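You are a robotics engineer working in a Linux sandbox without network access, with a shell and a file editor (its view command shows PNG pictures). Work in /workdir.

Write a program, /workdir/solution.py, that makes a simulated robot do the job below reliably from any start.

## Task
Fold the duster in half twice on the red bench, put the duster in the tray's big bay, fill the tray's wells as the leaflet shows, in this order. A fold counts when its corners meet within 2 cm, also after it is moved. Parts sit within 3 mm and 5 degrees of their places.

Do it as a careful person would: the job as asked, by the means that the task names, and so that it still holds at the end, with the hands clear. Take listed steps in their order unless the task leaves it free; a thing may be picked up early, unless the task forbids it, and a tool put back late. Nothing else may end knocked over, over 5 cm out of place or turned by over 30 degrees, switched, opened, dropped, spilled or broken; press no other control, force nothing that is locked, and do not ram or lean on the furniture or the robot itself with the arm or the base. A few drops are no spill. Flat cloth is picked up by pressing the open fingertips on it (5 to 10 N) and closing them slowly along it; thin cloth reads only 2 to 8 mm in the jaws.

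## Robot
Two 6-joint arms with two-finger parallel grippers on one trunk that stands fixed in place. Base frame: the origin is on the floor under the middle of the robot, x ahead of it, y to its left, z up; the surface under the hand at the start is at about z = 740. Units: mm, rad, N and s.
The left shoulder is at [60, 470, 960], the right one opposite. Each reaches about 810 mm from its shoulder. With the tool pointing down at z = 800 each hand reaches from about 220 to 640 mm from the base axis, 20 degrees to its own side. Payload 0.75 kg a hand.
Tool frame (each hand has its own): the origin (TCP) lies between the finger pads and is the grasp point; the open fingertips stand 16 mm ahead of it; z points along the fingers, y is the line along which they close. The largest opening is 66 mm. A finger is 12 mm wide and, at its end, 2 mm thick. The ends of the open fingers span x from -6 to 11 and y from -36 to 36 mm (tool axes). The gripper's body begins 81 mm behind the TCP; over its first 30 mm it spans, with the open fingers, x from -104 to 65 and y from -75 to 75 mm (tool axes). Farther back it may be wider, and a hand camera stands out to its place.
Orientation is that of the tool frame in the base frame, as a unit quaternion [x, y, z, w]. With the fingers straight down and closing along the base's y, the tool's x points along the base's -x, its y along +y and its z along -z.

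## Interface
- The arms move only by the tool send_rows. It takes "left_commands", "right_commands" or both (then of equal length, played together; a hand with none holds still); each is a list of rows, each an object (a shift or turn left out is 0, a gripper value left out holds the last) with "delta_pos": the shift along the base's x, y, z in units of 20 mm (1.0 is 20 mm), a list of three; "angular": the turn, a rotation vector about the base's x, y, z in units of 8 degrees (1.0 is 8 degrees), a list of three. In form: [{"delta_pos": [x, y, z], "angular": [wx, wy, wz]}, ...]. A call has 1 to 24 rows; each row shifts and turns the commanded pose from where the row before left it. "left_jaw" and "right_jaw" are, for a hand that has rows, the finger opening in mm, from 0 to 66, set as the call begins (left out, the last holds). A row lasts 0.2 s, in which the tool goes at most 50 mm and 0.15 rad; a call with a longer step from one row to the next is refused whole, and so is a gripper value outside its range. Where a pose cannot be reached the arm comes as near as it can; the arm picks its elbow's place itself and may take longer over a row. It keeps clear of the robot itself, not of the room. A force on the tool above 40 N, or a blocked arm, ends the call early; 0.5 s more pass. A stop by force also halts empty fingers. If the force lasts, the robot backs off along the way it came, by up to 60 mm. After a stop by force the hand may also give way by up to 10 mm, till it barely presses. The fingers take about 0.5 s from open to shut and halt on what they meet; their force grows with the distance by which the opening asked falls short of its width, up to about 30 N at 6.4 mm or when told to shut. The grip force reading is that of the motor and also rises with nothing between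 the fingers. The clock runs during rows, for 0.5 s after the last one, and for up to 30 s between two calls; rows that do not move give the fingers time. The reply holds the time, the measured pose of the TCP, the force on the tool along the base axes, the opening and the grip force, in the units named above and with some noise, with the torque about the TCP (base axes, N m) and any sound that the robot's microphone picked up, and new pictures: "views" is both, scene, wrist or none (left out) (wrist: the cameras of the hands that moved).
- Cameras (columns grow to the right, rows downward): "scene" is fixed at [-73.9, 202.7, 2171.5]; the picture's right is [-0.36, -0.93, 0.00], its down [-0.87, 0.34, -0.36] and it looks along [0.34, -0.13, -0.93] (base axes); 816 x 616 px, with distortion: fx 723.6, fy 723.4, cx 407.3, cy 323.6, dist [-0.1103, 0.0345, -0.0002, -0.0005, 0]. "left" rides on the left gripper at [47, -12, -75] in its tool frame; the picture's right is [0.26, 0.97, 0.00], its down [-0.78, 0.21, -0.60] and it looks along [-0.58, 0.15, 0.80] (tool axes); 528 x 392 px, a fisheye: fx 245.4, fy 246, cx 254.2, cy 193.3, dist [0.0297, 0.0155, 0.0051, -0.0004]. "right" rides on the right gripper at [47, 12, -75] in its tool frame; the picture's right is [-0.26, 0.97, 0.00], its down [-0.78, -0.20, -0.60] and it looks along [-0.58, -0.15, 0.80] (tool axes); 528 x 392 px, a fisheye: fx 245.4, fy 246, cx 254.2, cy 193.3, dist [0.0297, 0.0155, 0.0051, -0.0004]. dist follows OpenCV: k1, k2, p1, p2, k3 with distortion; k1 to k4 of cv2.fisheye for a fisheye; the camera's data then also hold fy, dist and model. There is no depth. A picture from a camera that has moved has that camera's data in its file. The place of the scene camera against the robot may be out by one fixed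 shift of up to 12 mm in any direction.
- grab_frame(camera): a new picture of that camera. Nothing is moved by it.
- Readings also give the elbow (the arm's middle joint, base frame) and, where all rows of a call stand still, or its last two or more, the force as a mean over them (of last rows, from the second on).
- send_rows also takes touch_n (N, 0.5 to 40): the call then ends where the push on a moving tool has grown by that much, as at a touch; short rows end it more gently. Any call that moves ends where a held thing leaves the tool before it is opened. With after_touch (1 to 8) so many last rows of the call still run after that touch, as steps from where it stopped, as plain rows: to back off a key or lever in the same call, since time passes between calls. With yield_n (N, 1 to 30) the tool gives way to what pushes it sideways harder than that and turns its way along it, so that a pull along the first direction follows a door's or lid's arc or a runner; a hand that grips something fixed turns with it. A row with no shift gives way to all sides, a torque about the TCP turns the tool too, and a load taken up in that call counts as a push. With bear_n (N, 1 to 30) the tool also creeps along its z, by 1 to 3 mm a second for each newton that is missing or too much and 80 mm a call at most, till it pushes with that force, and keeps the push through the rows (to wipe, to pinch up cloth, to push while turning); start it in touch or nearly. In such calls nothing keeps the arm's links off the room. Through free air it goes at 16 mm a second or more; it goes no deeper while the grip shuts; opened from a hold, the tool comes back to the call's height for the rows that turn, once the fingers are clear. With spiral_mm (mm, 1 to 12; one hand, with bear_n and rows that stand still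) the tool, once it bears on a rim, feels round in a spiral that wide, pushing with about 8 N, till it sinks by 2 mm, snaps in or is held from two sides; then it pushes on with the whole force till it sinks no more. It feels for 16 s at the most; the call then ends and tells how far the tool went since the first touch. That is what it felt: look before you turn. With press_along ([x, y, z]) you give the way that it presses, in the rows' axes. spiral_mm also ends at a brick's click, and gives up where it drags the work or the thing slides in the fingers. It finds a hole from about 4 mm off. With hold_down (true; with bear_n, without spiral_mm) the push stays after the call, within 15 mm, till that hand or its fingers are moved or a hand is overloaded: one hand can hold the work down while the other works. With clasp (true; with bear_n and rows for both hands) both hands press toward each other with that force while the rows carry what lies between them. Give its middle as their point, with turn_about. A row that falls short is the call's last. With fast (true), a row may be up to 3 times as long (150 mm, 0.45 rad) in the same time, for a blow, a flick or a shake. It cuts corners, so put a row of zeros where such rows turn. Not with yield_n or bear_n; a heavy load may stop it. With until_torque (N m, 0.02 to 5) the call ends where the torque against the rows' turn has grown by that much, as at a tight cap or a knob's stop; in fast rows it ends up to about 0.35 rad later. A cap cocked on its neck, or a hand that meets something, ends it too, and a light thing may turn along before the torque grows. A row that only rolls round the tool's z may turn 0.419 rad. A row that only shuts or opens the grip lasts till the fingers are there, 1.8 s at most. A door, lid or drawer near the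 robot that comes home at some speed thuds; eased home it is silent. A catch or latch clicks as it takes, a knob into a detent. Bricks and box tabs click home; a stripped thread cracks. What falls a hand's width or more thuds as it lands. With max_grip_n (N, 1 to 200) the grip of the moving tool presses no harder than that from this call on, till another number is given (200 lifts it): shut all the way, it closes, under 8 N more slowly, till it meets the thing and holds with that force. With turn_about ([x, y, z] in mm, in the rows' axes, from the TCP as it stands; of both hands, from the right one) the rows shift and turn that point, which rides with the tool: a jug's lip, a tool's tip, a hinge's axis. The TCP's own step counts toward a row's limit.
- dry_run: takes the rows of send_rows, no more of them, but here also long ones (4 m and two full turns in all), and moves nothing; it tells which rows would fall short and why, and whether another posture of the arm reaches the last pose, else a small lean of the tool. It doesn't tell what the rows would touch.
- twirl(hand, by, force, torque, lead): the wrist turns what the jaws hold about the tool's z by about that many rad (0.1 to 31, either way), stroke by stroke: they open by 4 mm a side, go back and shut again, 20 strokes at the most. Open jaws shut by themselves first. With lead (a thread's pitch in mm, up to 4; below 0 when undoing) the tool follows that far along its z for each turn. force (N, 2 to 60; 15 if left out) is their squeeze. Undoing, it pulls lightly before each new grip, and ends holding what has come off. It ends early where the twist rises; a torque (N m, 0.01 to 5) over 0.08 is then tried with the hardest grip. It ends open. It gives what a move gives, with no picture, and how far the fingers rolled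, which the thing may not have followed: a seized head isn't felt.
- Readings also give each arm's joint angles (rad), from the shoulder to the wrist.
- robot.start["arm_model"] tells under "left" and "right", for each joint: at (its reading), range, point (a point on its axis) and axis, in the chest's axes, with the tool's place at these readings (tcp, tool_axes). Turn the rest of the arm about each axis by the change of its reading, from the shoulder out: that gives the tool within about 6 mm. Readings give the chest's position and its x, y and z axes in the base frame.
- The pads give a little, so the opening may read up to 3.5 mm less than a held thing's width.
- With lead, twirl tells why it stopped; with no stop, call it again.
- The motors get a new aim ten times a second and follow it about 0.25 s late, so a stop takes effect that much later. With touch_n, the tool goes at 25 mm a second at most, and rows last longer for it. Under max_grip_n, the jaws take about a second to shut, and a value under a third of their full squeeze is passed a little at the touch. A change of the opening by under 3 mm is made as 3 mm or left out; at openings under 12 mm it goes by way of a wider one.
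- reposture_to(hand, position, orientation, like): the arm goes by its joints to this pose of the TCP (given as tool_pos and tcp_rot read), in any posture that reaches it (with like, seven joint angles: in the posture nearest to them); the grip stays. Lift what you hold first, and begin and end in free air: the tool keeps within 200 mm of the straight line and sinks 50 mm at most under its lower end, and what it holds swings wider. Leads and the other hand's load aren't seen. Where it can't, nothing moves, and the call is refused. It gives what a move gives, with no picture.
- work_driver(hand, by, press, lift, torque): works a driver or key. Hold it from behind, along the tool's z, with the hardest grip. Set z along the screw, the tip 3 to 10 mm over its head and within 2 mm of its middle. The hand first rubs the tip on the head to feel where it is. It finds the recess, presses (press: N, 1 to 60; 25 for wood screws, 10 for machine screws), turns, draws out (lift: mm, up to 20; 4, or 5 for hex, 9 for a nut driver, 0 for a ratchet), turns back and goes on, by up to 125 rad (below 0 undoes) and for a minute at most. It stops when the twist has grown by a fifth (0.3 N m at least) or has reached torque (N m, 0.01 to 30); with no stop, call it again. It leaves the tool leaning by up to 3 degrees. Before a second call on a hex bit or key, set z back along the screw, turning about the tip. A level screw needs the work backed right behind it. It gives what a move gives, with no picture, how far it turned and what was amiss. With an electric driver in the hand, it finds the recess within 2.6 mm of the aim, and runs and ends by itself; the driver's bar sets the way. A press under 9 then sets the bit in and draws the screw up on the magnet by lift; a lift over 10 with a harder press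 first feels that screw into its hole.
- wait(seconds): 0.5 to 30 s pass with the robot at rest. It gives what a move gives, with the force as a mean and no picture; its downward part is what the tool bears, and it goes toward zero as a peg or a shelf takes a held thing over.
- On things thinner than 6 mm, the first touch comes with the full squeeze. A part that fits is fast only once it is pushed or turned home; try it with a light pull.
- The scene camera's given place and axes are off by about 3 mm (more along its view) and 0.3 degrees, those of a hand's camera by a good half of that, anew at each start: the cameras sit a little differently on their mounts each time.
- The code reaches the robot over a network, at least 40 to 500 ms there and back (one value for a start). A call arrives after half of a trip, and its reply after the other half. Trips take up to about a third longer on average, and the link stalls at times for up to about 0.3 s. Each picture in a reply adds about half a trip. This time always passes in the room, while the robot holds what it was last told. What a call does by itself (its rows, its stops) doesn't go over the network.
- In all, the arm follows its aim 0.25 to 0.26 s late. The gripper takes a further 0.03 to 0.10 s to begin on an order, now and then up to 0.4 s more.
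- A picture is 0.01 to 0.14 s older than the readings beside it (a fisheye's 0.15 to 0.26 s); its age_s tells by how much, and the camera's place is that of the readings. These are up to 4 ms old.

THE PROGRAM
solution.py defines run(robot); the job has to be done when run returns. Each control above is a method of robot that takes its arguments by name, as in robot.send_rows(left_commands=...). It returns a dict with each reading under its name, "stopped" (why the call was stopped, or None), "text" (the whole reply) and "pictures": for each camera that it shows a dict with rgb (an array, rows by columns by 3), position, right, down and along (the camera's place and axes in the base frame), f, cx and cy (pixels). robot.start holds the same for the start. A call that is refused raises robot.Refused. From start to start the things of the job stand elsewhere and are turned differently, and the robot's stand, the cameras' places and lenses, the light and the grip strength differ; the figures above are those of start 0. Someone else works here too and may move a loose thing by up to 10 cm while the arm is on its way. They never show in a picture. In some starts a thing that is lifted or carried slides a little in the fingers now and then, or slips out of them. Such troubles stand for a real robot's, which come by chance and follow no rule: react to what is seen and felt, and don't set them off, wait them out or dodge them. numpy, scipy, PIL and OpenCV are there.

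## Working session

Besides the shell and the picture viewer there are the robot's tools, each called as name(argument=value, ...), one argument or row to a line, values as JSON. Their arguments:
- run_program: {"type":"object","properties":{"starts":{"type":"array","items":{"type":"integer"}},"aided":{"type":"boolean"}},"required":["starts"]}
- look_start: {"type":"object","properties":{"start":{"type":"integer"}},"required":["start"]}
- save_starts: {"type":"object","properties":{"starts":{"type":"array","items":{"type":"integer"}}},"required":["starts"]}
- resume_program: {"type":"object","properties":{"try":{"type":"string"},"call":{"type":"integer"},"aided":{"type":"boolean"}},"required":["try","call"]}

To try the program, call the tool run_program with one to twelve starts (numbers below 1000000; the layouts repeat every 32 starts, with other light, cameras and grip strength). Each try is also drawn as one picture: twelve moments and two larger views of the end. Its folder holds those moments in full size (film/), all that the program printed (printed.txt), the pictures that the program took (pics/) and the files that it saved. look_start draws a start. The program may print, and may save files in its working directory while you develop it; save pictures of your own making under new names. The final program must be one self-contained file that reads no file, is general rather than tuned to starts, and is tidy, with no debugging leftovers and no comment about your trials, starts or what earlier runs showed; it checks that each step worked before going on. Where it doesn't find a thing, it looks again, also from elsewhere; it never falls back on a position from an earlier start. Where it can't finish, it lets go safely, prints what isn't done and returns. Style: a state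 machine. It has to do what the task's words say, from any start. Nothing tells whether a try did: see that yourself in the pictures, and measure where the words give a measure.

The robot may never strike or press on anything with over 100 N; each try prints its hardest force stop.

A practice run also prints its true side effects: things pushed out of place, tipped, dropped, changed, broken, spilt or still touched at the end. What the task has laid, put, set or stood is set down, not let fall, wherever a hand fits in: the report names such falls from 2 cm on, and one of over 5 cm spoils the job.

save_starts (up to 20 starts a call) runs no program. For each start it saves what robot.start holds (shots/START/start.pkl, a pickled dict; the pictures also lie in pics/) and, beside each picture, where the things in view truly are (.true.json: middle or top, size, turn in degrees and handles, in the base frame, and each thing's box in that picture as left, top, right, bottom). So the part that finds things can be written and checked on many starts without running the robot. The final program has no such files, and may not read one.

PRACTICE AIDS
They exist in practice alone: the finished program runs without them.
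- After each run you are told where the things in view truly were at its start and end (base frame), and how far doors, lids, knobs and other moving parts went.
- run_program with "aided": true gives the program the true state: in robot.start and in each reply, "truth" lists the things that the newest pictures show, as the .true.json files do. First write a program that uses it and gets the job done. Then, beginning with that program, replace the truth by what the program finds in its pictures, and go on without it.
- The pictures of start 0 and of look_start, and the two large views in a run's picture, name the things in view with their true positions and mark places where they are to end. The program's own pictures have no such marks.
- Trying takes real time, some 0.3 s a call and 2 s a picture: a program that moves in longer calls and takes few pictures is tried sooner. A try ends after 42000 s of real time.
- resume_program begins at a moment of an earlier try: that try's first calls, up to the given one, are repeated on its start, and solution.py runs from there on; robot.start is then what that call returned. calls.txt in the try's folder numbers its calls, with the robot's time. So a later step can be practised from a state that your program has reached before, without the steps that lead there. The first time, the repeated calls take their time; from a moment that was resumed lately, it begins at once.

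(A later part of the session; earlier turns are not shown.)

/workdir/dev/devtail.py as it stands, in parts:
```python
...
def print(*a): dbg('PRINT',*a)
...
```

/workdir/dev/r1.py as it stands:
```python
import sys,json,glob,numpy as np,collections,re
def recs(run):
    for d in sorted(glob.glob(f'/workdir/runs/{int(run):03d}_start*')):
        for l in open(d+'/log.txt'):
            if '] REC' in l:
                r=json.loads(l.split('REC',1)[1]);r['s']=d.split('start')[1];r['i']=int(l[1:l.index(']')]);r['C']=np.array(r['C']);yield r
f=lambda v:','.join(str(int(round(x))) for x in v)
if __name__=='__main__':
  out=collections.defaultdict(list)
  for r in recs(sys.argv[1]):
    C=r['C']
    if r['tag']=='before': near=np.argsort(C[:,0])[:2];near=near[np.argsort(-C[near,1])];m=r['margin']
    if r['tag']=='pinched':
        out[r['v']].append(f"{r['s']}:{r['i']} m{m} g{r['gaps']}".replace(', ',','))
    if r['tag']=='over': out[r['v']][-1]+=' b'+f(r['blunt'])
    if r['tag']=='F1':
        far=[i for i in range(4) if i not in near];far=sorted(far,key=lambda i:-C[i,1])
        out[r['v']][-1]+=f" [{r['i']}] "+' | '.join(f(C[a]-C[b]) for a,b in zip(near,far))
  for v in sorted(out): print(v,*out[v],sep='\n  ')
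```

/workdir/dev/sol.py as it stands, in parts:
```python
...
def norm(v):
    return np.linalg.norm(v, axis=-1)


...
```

run_program(
  starts=[0,1,2,3,4,8,9,10,22,24],
  aided=true,
)

```text
start 0: the program ran to its end; ended at 1611 s after 771 calls; force stops 0; side effects: none; picture: runs/052_start0/film.png
truly, at the start (base frame, mm): duster middle [460.0, 19.0, 753.0], its own corners [[466.0, 135.0, 741.0], [474.0, 25.0, 741.0], [545.0, -109.0, 741.0], [373.0, 38.0, 741.0]], 30% lying open; red bench top [590.0, 0.0, 740.0], turned -90.0 degrees; oil bottle middle [653.0, 193.0, 785.0], turned -113.0 degrees; beeswax tin middle [526.0, 196.0, 758.0], turned -110.0 degrees; soap bottle middle [447.0, 315.0, 785.0], turned -22.0 degrees; black filler stick middle [384.0, 401.0, 768.0], turned -100.0 degrees; red filler stick middle [318.0, 324.0, 768.0], turned 31.0 degrees; cream filler stick middle [546.0, 432.0, 768.0], turned 94.0 degrees; cork rubber middle [712.0, 349.0, 765.0], turned 48.0 degrees; wooden kit tray middle [468.0, -305.0, 756.0], turned -90.0 degrees
truly, at the end (base frame, mm): duster middle [494.0, 22.0, 744.0], its own corners [[596.0, -77.0, 760.0], [562.0, 185.0, 742.0], [316.0, 142.0, 742.0], [414.0, -136.0, 756.0]], 75% lying open; red bench top [590.0, 0.0, 740.0], turned -90.0 degrees; tray's big bay top [531.0, -305.0, 748.0], turned -90.0 degrees; oil bottle middle [639.0, 396.0, 785.0], turned -101.0 degrees; beeswax tin middle [540.0, 332.0, 758.0], turned -16.0 degrees; soap bottle middle [458.0, 354.0, 785.0], turned -17.0 degrees; black filler stick middle [384.0, 401.0, 768.0], turned -100.0 degrees; red filler stick middle [318.0, 324.0, 768.0], turned 31.0 degrees; cream filler stick middle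 [546.0, 432.0, 768.0], turned 94.0 degrees; cork rubber middle [712.0, 349.0, 765.0], turned 48.0 degrees; wooden kit tray middle [468.0, -305.0, 756.0], turned -90.0 degrees

start 1: the program ran to its end; ended at 1570 s after 746 calls; force stops 0; side effects: none; picture: runs/052_start1/film.png
truly, at the start (base frame, mm): duster middle [446.0, 19.0, 756.0], its own corners [[381.0, 109.0, 741.0], [427.0, 23.0, 740.0], [535.0, -111.0, 741.0], [404.0, 47.0, 755.0]], 25% lying open; red bench top [590.0, 0.0, 740.0], turned -90.0 degrees; tray's big bay top [531.0, -305.0, 748.0], turned -90.0 degrees; oil bottle middle [349.0, 535.0, 785.0], turned -66.0 degrees; beeswax tin middle [296.0, 302.0, 758.0], turned 84.0 degrees; soap bottle middle [503.0, 524.0, 785.0], turned -138.0 degrees; black filler stick middle [569.0, 447.0, 768.0], turned 129.0 degrees; red filler stick middle [766.0, 416.0, 768.0], turned 10.0 degrees; cream filler stick middle [461.0, 318.0, 768.0], turned -81.0 degrees; cork rubber middle [309.0, 435.0, 765.0], turned -19.0 degrees; wooden kit tray middle [468.0, -305.0, 756.0], turned -90.0 degrees
truly, at the end (base frame, mm): duster middle [481.0, 18.0, 746.0], its own corners [[611.0, 141.0, 761.0], [596.0, -67.0, 777.0], [349.0, -32.0, 743.0], [343.0, 140.0, 741.0]], 59% lying open; red bench top [590.0, 0.0, 740.0], turned -90.0 degrees; tray's big bay top [531.0, -305.0, 748.0], turned -90.0 degrees; oil bottle middle [349.0, 535.0, 785.0], turned -66.0 degrees; beeswax tin middle [302.0, 336.0, 758.0], turned 75.0 degrees; soap bottle middle [503.0, 524.0, 785.0], turned -138.0 degrees; black filler stick middle [569.0, 447.0, 768.0], turned 129.0 degrees; red filler stick middle [766.0, 416.0, 768.0], turned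 10.0 degrees; cream filler stick middle [461.0, 318.0, 768.0], turned -81.0 degrees; cork rubber middle [309.0, 435.0, 765.0], turned -19.0 degrees; wooden kit tray middle [468.0, -305.0, 756.0], turned -90.0 degrees

start 2: the program ran to its end; ended at 1570 s after 717 calls; force stops 1, the hardest at 40 N; side effects: none; picture: runs/052_start2/film.png
truly, at the start (base frame, mm): duster middle [424.0, 24.0, 756.0], its own corners [[374.0, 139.0, 741.0], [428.0, 52.0, 741.0], [540.0, -75.0, 741.0], [369.0, -31.0, 741.0]], 28% lying open; red bench top [590.0, 0.0, 740.0], turned -90.0 degrees; tray's big bay top [531.0, -305.0, 748.0], turned -90.0 degrees; oil bottle middle [562.0, 277.0, 785.0], turned 127.0 degrees; beeswax tin middle [434.0, 355.0, 758.0], turned -161.0 degrees; soap bottle middle [307.0, 137.0, 785.0], turned 36.0 degrees; black filler stick middle [438.0, 263.0, 768.0], turned -83.0 degrees; red filler stick middle [629.0, 354.0, 768.0], turned 22.0 degrees; cream filler stick middle [547.0, 397.0, 768.0], turned 122.0 degrees; cork rubber middle [761.0, 399.0, 765.0], turned -66.0 degrees; wooden kit tray middle [468.0, -305.0, 756.0], turned -90.0 degrees
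truly, at the end (base frame, mm): duster middle [535.0, 20.0, 749.0], its own corners [[604.0, -94.0, 741.0], [409.0, 51.0, 742.0], [585.0, 166.0, 751.0], [573.0, -76.0, 752.0]], 39% lying open; red bench top [590.0, 0.0, 740.0], turned -90.0 degrees; tray's big bay top [531.0, -305.0, 748.0], turned -90.0 degrees; oil bottle middle [618.0, 437.0, 785.0], turned 147.0 degrees; beeswax tin middle [434.0, 355.0, 758.0], turned -161.0 degrees; soap bottle middle [315.0, 339.0, 785.0], turned 59.0 degrees; black filler stick middle [435.0, 457.0, 768.0], turned -92.0 degrees; red filler stick middle [629.0, 354.0, 768.0], turned 22.0 degrees; cream filler stick middle [547.0, 397.0, 768.0], turned 122.0 degrees; cork rubber middle [761.0, 399.0, 765.0], turned -66.0 degrees; wooden kit tray middle [468.0, -305.0, 756.0], turned -90.0 degrees

start 3: the program ran to its end; ended at 1549 s after 729 calls; force stops 0; side effects: none; picture: runs/052_start3/film.png
truly, at the start (base frame, mm): duster middle [518.0, -63.0, 756.0], its own corners [[445.0, 23.0, 741.0], [501.0, -57.0, 740.0], [627.0, -187.0, 741.0], [463.0, -45.0, 743.0]], 27% lying open; red bench top [590.0, -100.0, 740.0], turned -90.0 degrees; tray's big bay top [531.0, -405.0, 748.0], turned -90.0 degrees; oil bottle middle [700.0, 301.0, 785.0], turned 159.0 degrees; beeswax tin middle [442.0, 166.0, 758.0], turned -165.0 degrees; soap bottle middle [307.0, 291.0, 785.0], turned 91.0 degrees; black filler stick middle [586.0, 153.0, 768.0], turned -157.0 degrees; red filler stick middle [641.0, 239.0, 768.0], turned 174.0 degrees; cream filler stick middle [658.0, 166.0, 768.0], turned -71.0 degrees; cork rubber middle [484.0, 240.0, 765.0], turned 102.0 degrees; wooden kit tray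 middle [468.0, -405.0, 756.0], turned -90.0 degrees
truly, at the end (base frame, mm): duster middle [474.0, 37.0, 744.0], its own corners [[329.0, -127.0, 741.0], [631.0, -101.0, 743.0], [606.0, 192.0, 746.0], [337.0, 182.0, 741.0]], 87% lying open; red bench top [590.0, -100.0, 740.0], turned -90.0 degrees; tray's big bay top [531.0, -405.0, 748.0], turned -90.0 degrees; oil bottle middle [700.0, 301.0, 785.0], turned 159.0 degrees; beeswax tin middle [438.0, 339.0, 758.0], turned -145.0 degrees; soap bottle middle [316.0, 341.0, 785.0], turned 105.0 degrees; black filler stick middle [559.0, 459.0, 768.0], turned -90.0 degrees; red filler stick middle [639.0, 460.0, 768.0], turned 177.0 degrees; cream filler stick middle [656.0, 378.0, 768.0], turned 14.0 degrees; cork rubber middle [477.0, 460.0, 765.0], turned 90.0 degrees; wooden kit tray middle [468.0, -405.0, 756.0], turned -90.0 degrees

start 4: the program ran to its end; ended at 1569 s after 783 calls; force stops 2, the hardest at 40 N; side effects: none; picture: runs/052_start4/film.png
truly, at the start (base frame, mm): duster middle [565.0, -54.0, 757.0], its own corners [[480.0, 28.0, 741.0], [552.0, -52.0, 741.0], [697.0, -179.0, 741.0], [504.0, -21.0, 755.0]], 28% lying open; red bench top [640.0, -100.0, 740.0], turned -90.0 degrees; tray's big bay top [581.0, -405.0, 748.0], turned -90.0 degrees; oil bottle middle [621.0, 299.0, 785.0], turned -147.0 degrees; beeswax tin middle [512.0, 137.0, 758.0], turned -15.0 degrees; soap bottle middle [367.0, 132.0, 785.0], turned 89.0 degrees; black filler stick middle [439.0, 316.0, 768.0], turned 103.0 degrees; red filler stick middle [578.0, 360.0, 768.0], turned 30.0 degrees; cream filler stick middle [612.0, 224.0, 768.0], turned 61.0 degrees; cork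 rubber middle [336.0, 281.0, 765.0], turned 176.0 degrees; wooden kit tray middle [518.0, -405.0, 756.0], turned -90.0 degrees
truly, at the end (base frame, mm): duster middle [484.0, 37.0, 745.0], its own corners [[592.0, 182.0, 772.0], [641.0, -95.0, 741.0], [334.0, -119.0, 741.0], [413.0, 108.0, 748.0]], 79% lying open; red bench top [640.0, -100.0, 740.0], turned -90.0 degrees; tray's big bay top [581.0, -405.0, 748.0], turned -90.0 degrees; oil bottle middle [663.0, 345.0, 785.0], turned -139.0 degrees; beeswax tin middle [506.0, 402.0, 758.0], turned 16.0 degrees; soap bottle middle [342.0, 341.0, 785.0], turned 114.0 degrees; black filler stick middle [439.0, 316.0, 768.0], turned 103.0 degrees; red filler stick middle [578.0, 360.0, 768.0], turned 30.0 degrees; cream filler stick middle [601.0, 464.0, 768.0], turned 137.0 degrees; cork rubber middle [341.0, 462.0, 765.0], turned 178.0 degrees; wooden kit tray middle [518.0, -405.0, 756.0], turned -90.0 degrees

start 8: the program ran to its end; ended at 1546 s after 765 calls; force stops 0; side effects: none; picture: runs/052_start8/film.png
truly, at the start (base frame, mm): duster middle [464.0, -52.0, 754.0], its own corners [[415.0, 53.0, 741.0], [449.0, -40.0, 741.0], [539.0, -192.0, 741.0], [389.0, -39.0, 741.0]], 30% lying open; red bench top [590.0, -50.0, 740.0], turned -90.0 degrees; tray's big bay top [531.0, -355.0, 748.0], turned -90.0 degrees; oil bottle middle [400.0, 338.0, 785.0], turned 55.0 degrees; beeswax tin middle [608.0, 210.0, 758.0], turned 46.0 degrees; soap bottle middle [370.0, 473.0, 785.0], turned 122.0 degrees; black filler stick middle [321.0, 300.0, 768.0], turned 111.0 degrees; red filler stick middle [473.0, 304.0, 768.0], turned 1.0 degrees; cream filler stick middle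 [670.0, 167.0, 768.0], turned 5.0 degrees; cork rubber middle [379.0, 192.0, 765.0], turned -99.0 degrees; wooden kit tray middle [468.0, -355.0, 756.0], turned -90.0 degrees
truly, at the end (base frame, mm): duster middle [488.0, 38.0, 743.0], its own corners [[331.0, 187.0, 747.0], [577.0, 176.0, 750.0], [563.0, -99.0, 744.0], [361.0, -116.0, 753.0]], 83% lying open; red bench top [590.0, -50.0, 740.0], turned -90.0 degrees; tray's big bay top [531.0, -355.0, 748.0], turned -90.0 degrees; oil bottle middle [400.0, 338.0, 785.0], turned 55.0 degrees; beeswax tin middle [616.0, 339.0, 758.0], turned 63.0 degrees; soap bottle middle [370.0, 473.0, 785.0], turned 122.0 degrees; black filler stick middle [311.0, 400.0, 768.0], turned 73.0 degrees; red filler stick middle [471.0, 461.0, 768.0], turned -2.0 degrees; cream filler stick middle [676.0, 461.0, 768.0], turned -22.0 degrees; cork rubber middle [431.0, 539.0, 765.0], turned -58.0 degrees; wooden kit tray middle [468.0, -355.0, 756.0], turned -90.0 degrees

start 9: the program ran to its end; ended at 1549 s after 788 calls; force stops 0; side effects: none; picture: runs/052_start9/film.png
truly, at the start (base frame, mm): duster middle [566.0, -36.0, 757.0], its own corners [[491.0, 70.0, 743.0], [550.0, 9.0, 741.0], [670.0, -139.0, 741.0], [524.0, -24.0, 776.0]], 21% lying open; red bench top [690.0, -50.0, 740.0], turned -90.0 degrees; tray's big bay top [631.0, -355.0, 748.0], turned -90.0 degrees; oil bottle middle [477.0, 84.0, 785.0], turned -81.0 degrees; beeswax tin middle [706.0, 173.0, 758.0], turned -22.0 degrees; soap bottle middle [541.0, 240.0, 785.0], turned 150.0 degrees; black filler stick middle [568.0, 92.0, 768.0], turned -81.0 degrees; red filler stick middle [491.0, 404.0, 768.0], turned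 -154.0 degrees; cream filler stick middle [694.0, 355.0, 768.0], turned 36.0 degrees; cork rubber middle [588.0, 355.0, 765.0], turned -76.0 degrees; wooden kit tray middle [568.0, -355.0, 756.0], turned -90.0 degrees
truly, at the end (base frame, mm): duster middle [462.0, 45.0, 745.0], its own corners [[407.0, 134.0, 744.0], [407.0, 105.0, 748.0], [387.0, 103.0, 748.0], [390.0, 119.0, 745.0]], 26% lying open; red bench top [690.0, -50.0, 740.0], turned -90.0 degrees; tray's big bay top [631.0, -355.0, 748.0], turned -90.0 degrees; oil bottle middle [435.0, 340.0, 785.0], turned -61.0 degrees; beeswax tin middle [717.0, 462.0, 758.0], turned -40.0 degrees; soap bottle middle [515.0, 321.0, 785.0], turned 162.0 degrees; black filler stick middle [578.0, 462.0, 768.0], turned -18.0 degrees; red filler stick middle [491.0, 404.0, 768.0], turned -154.0 degrees; cream filler stick middle [694.0, 355.0, 768.0], turned 36.0 degrees; cork rubber middle [588.0, 355.0, 765.0], turned -76.0 degrees; wooden kit tray middle [568.0, -355.0, 756.0], turned -90.0 degrees

start 10: the program ran to its end; ended at 1518 s after 700 calls; force stops 0; side effects: none; picture: runs/052_start10/film.png
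truly, at the start (base frame, mm): duster middle [499.0, 65.0, 754.0], its own corners [[416.0, 141.0, 741.0], [467.0, 45.0, 741.0], [614.0, -48.0, 741.0], [439.0, 87.0, 763.0]], 28% lying open; red bench top [590.0, 0.0, 740.0], turned -90.0 degrees; tray's big bay top [531.0, -305.0, 748.0], turned -90.0 degrees; oil bottle middle [689.0, 176.0, 785.0], turned 150.0 degrees; beeswax tin middle [459.0, 516.0, 758.0], turned 24.0 degrees; soap bottle middle [603.0, 443.0, 785.0], turned 72.0 degrees; black filler stick middle [543.0, 288.0, 768.0], turned -166.0 degrees; red filler stick middle [363.0, 277.0, 768.0], turned 127.0 degrees; cream filler stick middle [579.0, 365.0, 768.0], turned 99.0 degrees; cork rubber middle [664.0, 379.0, 765.0], turned -111.0 degrees; wooden kit tray middle [468.0, -305.0, 756.0], turned -90.0 degrees
truly, at the end (base frame, mm): duster middle [473.0, 75.0, 742.0], its own corners [[622.0, -78.0, 756.0], [602.0, 231.0, 748.0], [322.0, 226.0, 747.0], [326.0, -86.0, 741.0]], 94% lying open; red bench top [590.0, 0.0, 740.0], turned -90.0 degrees; tray's big bay top [531.0, -305.0, 748.0], turned -90.0 degrees; oil bottle middle [698.0, 478.0, 785.0], turned 134.0 degrees; beeswax tin middle [459.0, 516.0, 758.0], turned 24.0 degrees; soap bottle middle [603.0, 443.0, 785.0], turned 72.0 degrees; black filler stick middle [514.0, 440.0, 768.0], turned 177.0 degrees; red filler stick middle [356.0, 457.0, 768.0], turned 177.0 degrees; cream filler stick middle [579.0, 365.0, 768.0], turned 99.0 degrees; cork rubber middle [664.0, 379.0, 765.0], turned -111.0 degrees; wooden kit tray middle [468.0, -305.0, 756.0], turned -90.0 degrees

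start 22: the program ran to its end; ended at 1603 s after 719 calls; force stops 1, the hardest at 43 N; side effects: none; picture: runs/052_start22/film.png
truly, at the start (base frame, mm): duster middle [506.0, 67.0, 755.0], its own corners [[482.0, 208.0, 742.0], [515.0, 98.0, 741.0], [614.0, -60.0, 741.0], [429.0, 93.0, 741.0]], 28% lying open; red bench top [590.0, 50.0, 740.0], turned -90.0 degrees; tray's big bay top [531.0, -255.0, 748.0], turned -90.0 degrees; oil bottle middle [442.0, 487.0, 785.0], turned 83.0 degrees; beeswax tin middle [616.0, 336.0, 758.0], turned 38.0 degrees; soap bottle middle [311.0, 432.0, 785.0], turned 178.0 degrees; black filler stick middle [522.0, 355.0, 768.0], turned 7.0 degrees; red filler stick middle [478.0, 411.0, 768.0], turned -10.0 degrees; cream filler stick middle [396.0, 343.0, 768.0], turned 170.0 degrees; cork rubber middle [633.0, 427.0, 765.0], turned 68.0 degrees; wooden kit tray middle [468.0, -255.0, 756.0], turned -90.0 degrees
truly, at the end (base frame, mm): duster middle [542.0, 14.0, 752.0], its own corners [[382.0, 52.0, 761.0], [536.0, -73.0, 742.0], [581.0, -49.0, 741.0], [571.0, 151.0, 744.0]], 46% lying open; tray's big bay top [531.0, -255.0, 748.0], turned -90.0 degrees; oil bottle middle [442.0, 487.0, 785.0], turned 83.0 degrees; beeswax tin middle [616.0, 336.0, 758.0], turned 38.0 degrees; soap bottle middle [311.0, 432.0, 785.0], turned 178.0 degrees; black filler stick middle [522.0, 355.0, 768.0], turned 7.0 degrees; red filler stick middle [478.0, 411.0, 768.0], turned -10.0 degrees; cream filler stick middle [396.0, 343.0, 768.0], turned 170.0 degrees; cork rubber middle [633.0, 427.0, 765.0], turned 68.0 degrees; wooden kit tray middle [468.0, -255.0, 756.0], turned -90.0 degrees

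start 24: the program ran to its end; ended at 1578 s after 728 calls; force stops 0; side effects: none; picture: runs/052_start24/film.png
truly, at the start (base frame, mm): duster middle [451.0, 9.0, 758.0], its own corners [[377.0, 108.0, 741.0], [442.0, 40.0, 741.0], [514.0, -133.0, 741.0], [383.0, 34.0, 747.0]], 27% lying open; red bench top [590.0, 0.0, 740.0], turned -90.0 degrees; tray's big bay top [531.0, -305.0, 748.0], turned -90.0 degrees; oil bottle middle [587.0, 505.0, 785.0], turned 15.0 degrees; beeswax tin middle [322.0, 267.0, 758.0], turned 168.0 degrees; soap bottle middle [384.0, 448.0, 785.0], turned -89.0 degrees; black filler stick middle [712.0, 379.0, 768.0], turned 149.0 degrees; red filler stick middle [492.0, 252.0, 768.0], turned 163.0 degrees; cream filler stick middle [612.0, 178.0, 768.0], turned 69.0 degrees; cork rubber middle [630.0, 272.0, 765.0], turned 65.0 degrees; wooden kit tray middle [468.0, -305.0, 756.0], turned -90.0 degrees
truly, at the end (base frame, mm): duster middle [507.0, 13.0, 747.0], its own corners [[375.0, -145.0, 741.0], [585.0, -83.0, 751.0], [603.0, 175.0, 762.0], [397.0, 44.0, 742.0]], 61% lying open; red bench top [590.0, 0.0, 740.0], turned -90.0 degrees; tray's big bay top [531.0, -305.0, 748.0], turned -90.0 degrees; oil bottle middle [587.0, 505.0, 785.0], turned 15.0 degrees; beeswax tin middle [320.0, 333.0, 758.0], turned -180.0 degrees; soap bottle middle [384.0, 448.0, 785.0], turned -89.0 degrees; black filler stick middle [712.0, 379.0, 768.0], turned 149.0 degrees; red filler stick middle [498.0, 452.0, 768.0], turned 177.0 degrees; cream filler stick middle [579.0, 411.0, 768.0], turned 83.0 degrees; cork rubber middle [662.0, 451.0, 765.0], turned 90.0 degrees; wooden kit tray middle [468.0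, -305.0, 756.0], turned -90.0 degrees
```

```bash
cd /workdir/dev; ls ../runs | grep 052; cat ../runs/052_*/log.txt | grep -o "STATE [a-z_]*\|PRINT.*\|Error.*" | sort | uniq -c | sort -rn | cut -c1-100
cat > r2.py <<'E'
from r1 import *
line='';stage=0
for r in recs(sys.argv[1]):
    C=r['C'];t=r['tag']
    if t=='before':
        print(line);near=np.argsort(C[:,0])[:2];near=near[np.argsort(-C[near,1])];stage=1;line=f"{r['s']}:{r['i']} m{r['margin']}"
        far=sorted([i for i in range(4) if i not in near],key=lambda i:-C[i,1]);o=[far[0],near[0],near[1],far[1]]
    if t=='over': line+=' b'+f(r['blunt'])+(' ('+f(C[o[1]]-C[o[0]])+')' if stage==2 else '')
    if t=='laid': line+=f" h{r['h']}"+(' '+f(C[o[1]]-C[o[0]])+'|'+f(C[o[2]]-C[o[3]]) if stage==1 else '')
    if t=='strip': stage=2;line+=f"  >>{r['i']} m{r['margin']}"
    if t in('F2','near','W0','W1'):
        D=np.linalg.norm(C[:,None]-C,axis=-1);line+=f"\n      {t} {r['i']} "+'|'.join(f(C[k]-C[o[1]]) for k in (o[0],o[3],o[2]))+f' max {round(D.max())}'
print(line)
E
python3 r2.py 52
```

```text
052_start0
052_start1
052_start10
052_start2
052_start22
052_start24
052_start3
052_start4
052_start8
052_start9
    169 STATE read_duster
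    115 STATE spread
     81 STATE shake_out
     43 STATE fold_once
     36 STATE clear_lane
     23 STATE fold_again
     23 STATE check_strip
     11 PRINT fold_again: the duster's trailing hem did not lie flat
     10 STATE survey
     10 STATE find_parts
     10 PRINT fold_once: the duster's trailing hem did not lie flat
     10 PRINT Not done: the duster is not folded and in the big bay; the beeswax tin is not in its w
      9 PRINT shake_out: the right hand can't get at the duster's corner
      8 PRINT shake_out: the left hand can't get at the duster's corner
      5 STATE stow
      5 STATE smooth
      5 STATE check_packet
      5 PRINT shake_out: the right hand does not hold the duster
      3 PRINT shake_out: the left hand does not hold the duster
      3 PRINT fold_again: the hands have no room to hold the duster there
      2 PRINT spread: the right hand does not hold the duster
      2 PRINT spread: the left hand does not hold the duster
      2 PRINT shake_out: the duster could not be lifted
      1 PRINT spread: the duster's edge is not where it should be
      1 PRINT spread: the duster could not be moved: stopped in row 6 (right hand): the force on the
      1 PRINT smooth: the hands have no room to smooth the duster
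      1 PRINT fold_again: the left hand does not hold the duster
      1 PRINT fold_again: the hands can't get at the duster's edges

0:145 m36 b1,2 h42 2,-5,0|-7,3,0  >>177 m22 b2,1 (6,-1,0)
0:241 m20 b13,2
0:400 m20 b3,1 h42 2,-3,7|9,-2,10  >>433 m15
0:492 m36 b2,1 h42 -4,-7,0|3,3,2  >>525 m22 b4,1 (26,42,8) h44
      F2 563 -27,-41,-11|-29,-21,-12|-40,-36,-13 max 55
      W0 575 -28,-40,-12|-29,-18,-13|-35,-22,-13 max 50
0:666 m36 b0,18
1:248 m36 b0,5 h30 9,10,-2|-4,8,-2  >>281 m22 b4,2 (2,4,0) h32
      F2 318 -2,-4,0|9,2,3|9,-4,9 max 14
      W0 330 -3,-5,0|0,4,0|6,-1,4 max 11
1:409 m36 b1,3 h42 -1,-17,5|4,-4,13  >>441 m22 b1,14 (18,70,0)
10:222 m20 b3,3 h42 -8,1,-3|1,-2,0  >>255 m22 b2,18 (39,101,11)
10:316 m20 b4,6 h30 -11,-1,-3|10,-2,-8  >>349 m15 b8,99 (34,92,9)
10:436 m36 b6,1
10:489 m20 b5,2
10:568 m20 b10,16
10:621 m20 b7,5
10:675 m20 b5,2
2:470 m36 b3,2 h30 11,-9,-8|9,-1,5  >>502 m15 b9,2 (18,4,13)
22:100 m20 b99,0
22:153 m36 b3,3 h30 3,-1,7|10,5,-1  >>186 m15 b21,2 (15,30,0)
22:299 m20 b3,1 h42 -4,-1,2|21,5,1  >>331 m22 b16,2 (15,34,-1)
24:183 m20 b1,2 h42 -2,-13,16|9,3,14  >>216 m15 b14,2 (15,12,-7)
24:308 m20 b0,3 h30 -10,-10,17|11,22,23  >>341 m15 b2,1 (-3,14,-17) h32
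      F2 381 -1,-12,4|12,-12,2|20,-22,19 max 35
      W0 391 -1,-12,4|12,-12,2|20,-22,19 max 35
24:519 m20 b18,14
3:270 m36 b6,3 h42 8,-21,23|-25,21,0
3:520 m20 b2,5 h30 2,-6,6|-1,9,0  >>552 m22
4:198 m36 b2,4 h30 -1,-24,-4|30,16,41
4:307 m36 b2,7 h42 -12,-4,0|-4,-2,-6  >>339 m22 b6,2 (12,35,-4) h32
      F2 379 -17,-34,-7|-9,-13,1|-14,-13,5 max 39
      W0 391 -14,-37,-3|-8,-13,-2|-11,-3,4 max 40
4:542 m36 b2,2 h30 24,-4,9|6,0,9  >>574 m22 b15,3 (89,177,0)
8:321 m36 b2,1 h30 9,3,0|-1,5,10  >>354 m22 b2,99 (-1,-1,0)
8:467 m36 b9,6 h42 4,-9,4|-6,4,3  >>500 m22 b10,0 (8,11,-5) h44
      F2 537 -10,-13,0|-11,5,0|-15,1,21 max 26
      W0 549 -9,-13,0|-10,-4,0|-20,12,8 max 28
8:674 m20 b3,5 h30 12,10,-16|3,-1,-1  >>708 m22 b12,2 (-2,-12,8)
9:183 m20 b3,3 h30 13,3,1|-7,0,3  >>216 m22 b3,1 (28,45,11)
9:366 m36 b1,1 h42 8,-7,3|5,14,-2  >>400 m22 b26,2 (39,65,-3)
9:678 m36 b0,2
9:732 m20 b0,3 h42 1,-6,10|0,6,0  >>765 m22 b17,8 (16,17,-8)
```

```bash
cd /workdir/dev; ls; wc -l src/*; ls /workdir; ls /workdir/runs 2>/dev/null | tail -5
```

```text
a1.py
a2.py
build.sh
cal.py
cl.py
common.py
cs.py
devtail.py
e1.py
ed.py
exp1.py
exp10.py
exp11.py
exp12.py
exp13.py
exp14.py
exp15.py
exp16.py
exp17.py
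exp18.py
exp19.py
exp2.py
exp20.py
exp21.py
exp22.py
exp23.py
exp24.py
exp25.py
exp26.py
exp27.py
exp28.py
exp29.py
exp3.py
exp4.py
exp5.py
exp6.py
exp7.py
exp8.py
exp9.py
fing.py
fit.py
fit2.py
fit3.py
g.npy
h1.py
j1.py
kin.py
lane.py
lf.py
lg.py
lib.py
lint.py
m1.py
mkcal.py
p1.py
p2.py
p3.py
poses.pkl
q1.py
q2.py
q3.py
q4.py
q5.py
q6.py
r1.py
r2.py
sol.py
src
src_v1
src_v2
src_v3
src_v4
src_v5
st.py
t1.py
t2.py
t3.py
t4.py
t5.py
t6.py
t7.py
t8.py
v1.py
v2.py
v3.py
v4.py
v5.py
v6.py
    47 src/00_head.py
   143 src/10_geom.py
   265 src/20_arm.py
    58 src/25_mask.py
   131 src/27_room.py
   236 src/30_world.py
    96 src/35_survey.py
   211 src/40_cloth.py
   243 src/43_pinch.py
   216 src/45_fold.py
   268 src/50_shapes.py
   297 src/55_parts.py
   304 src/60_job.py
  2515 total
dev
pics
runs
shots
solution.py
start0
tmp
052_start24
052_start3
052_start4
052_start8
052_start9
```

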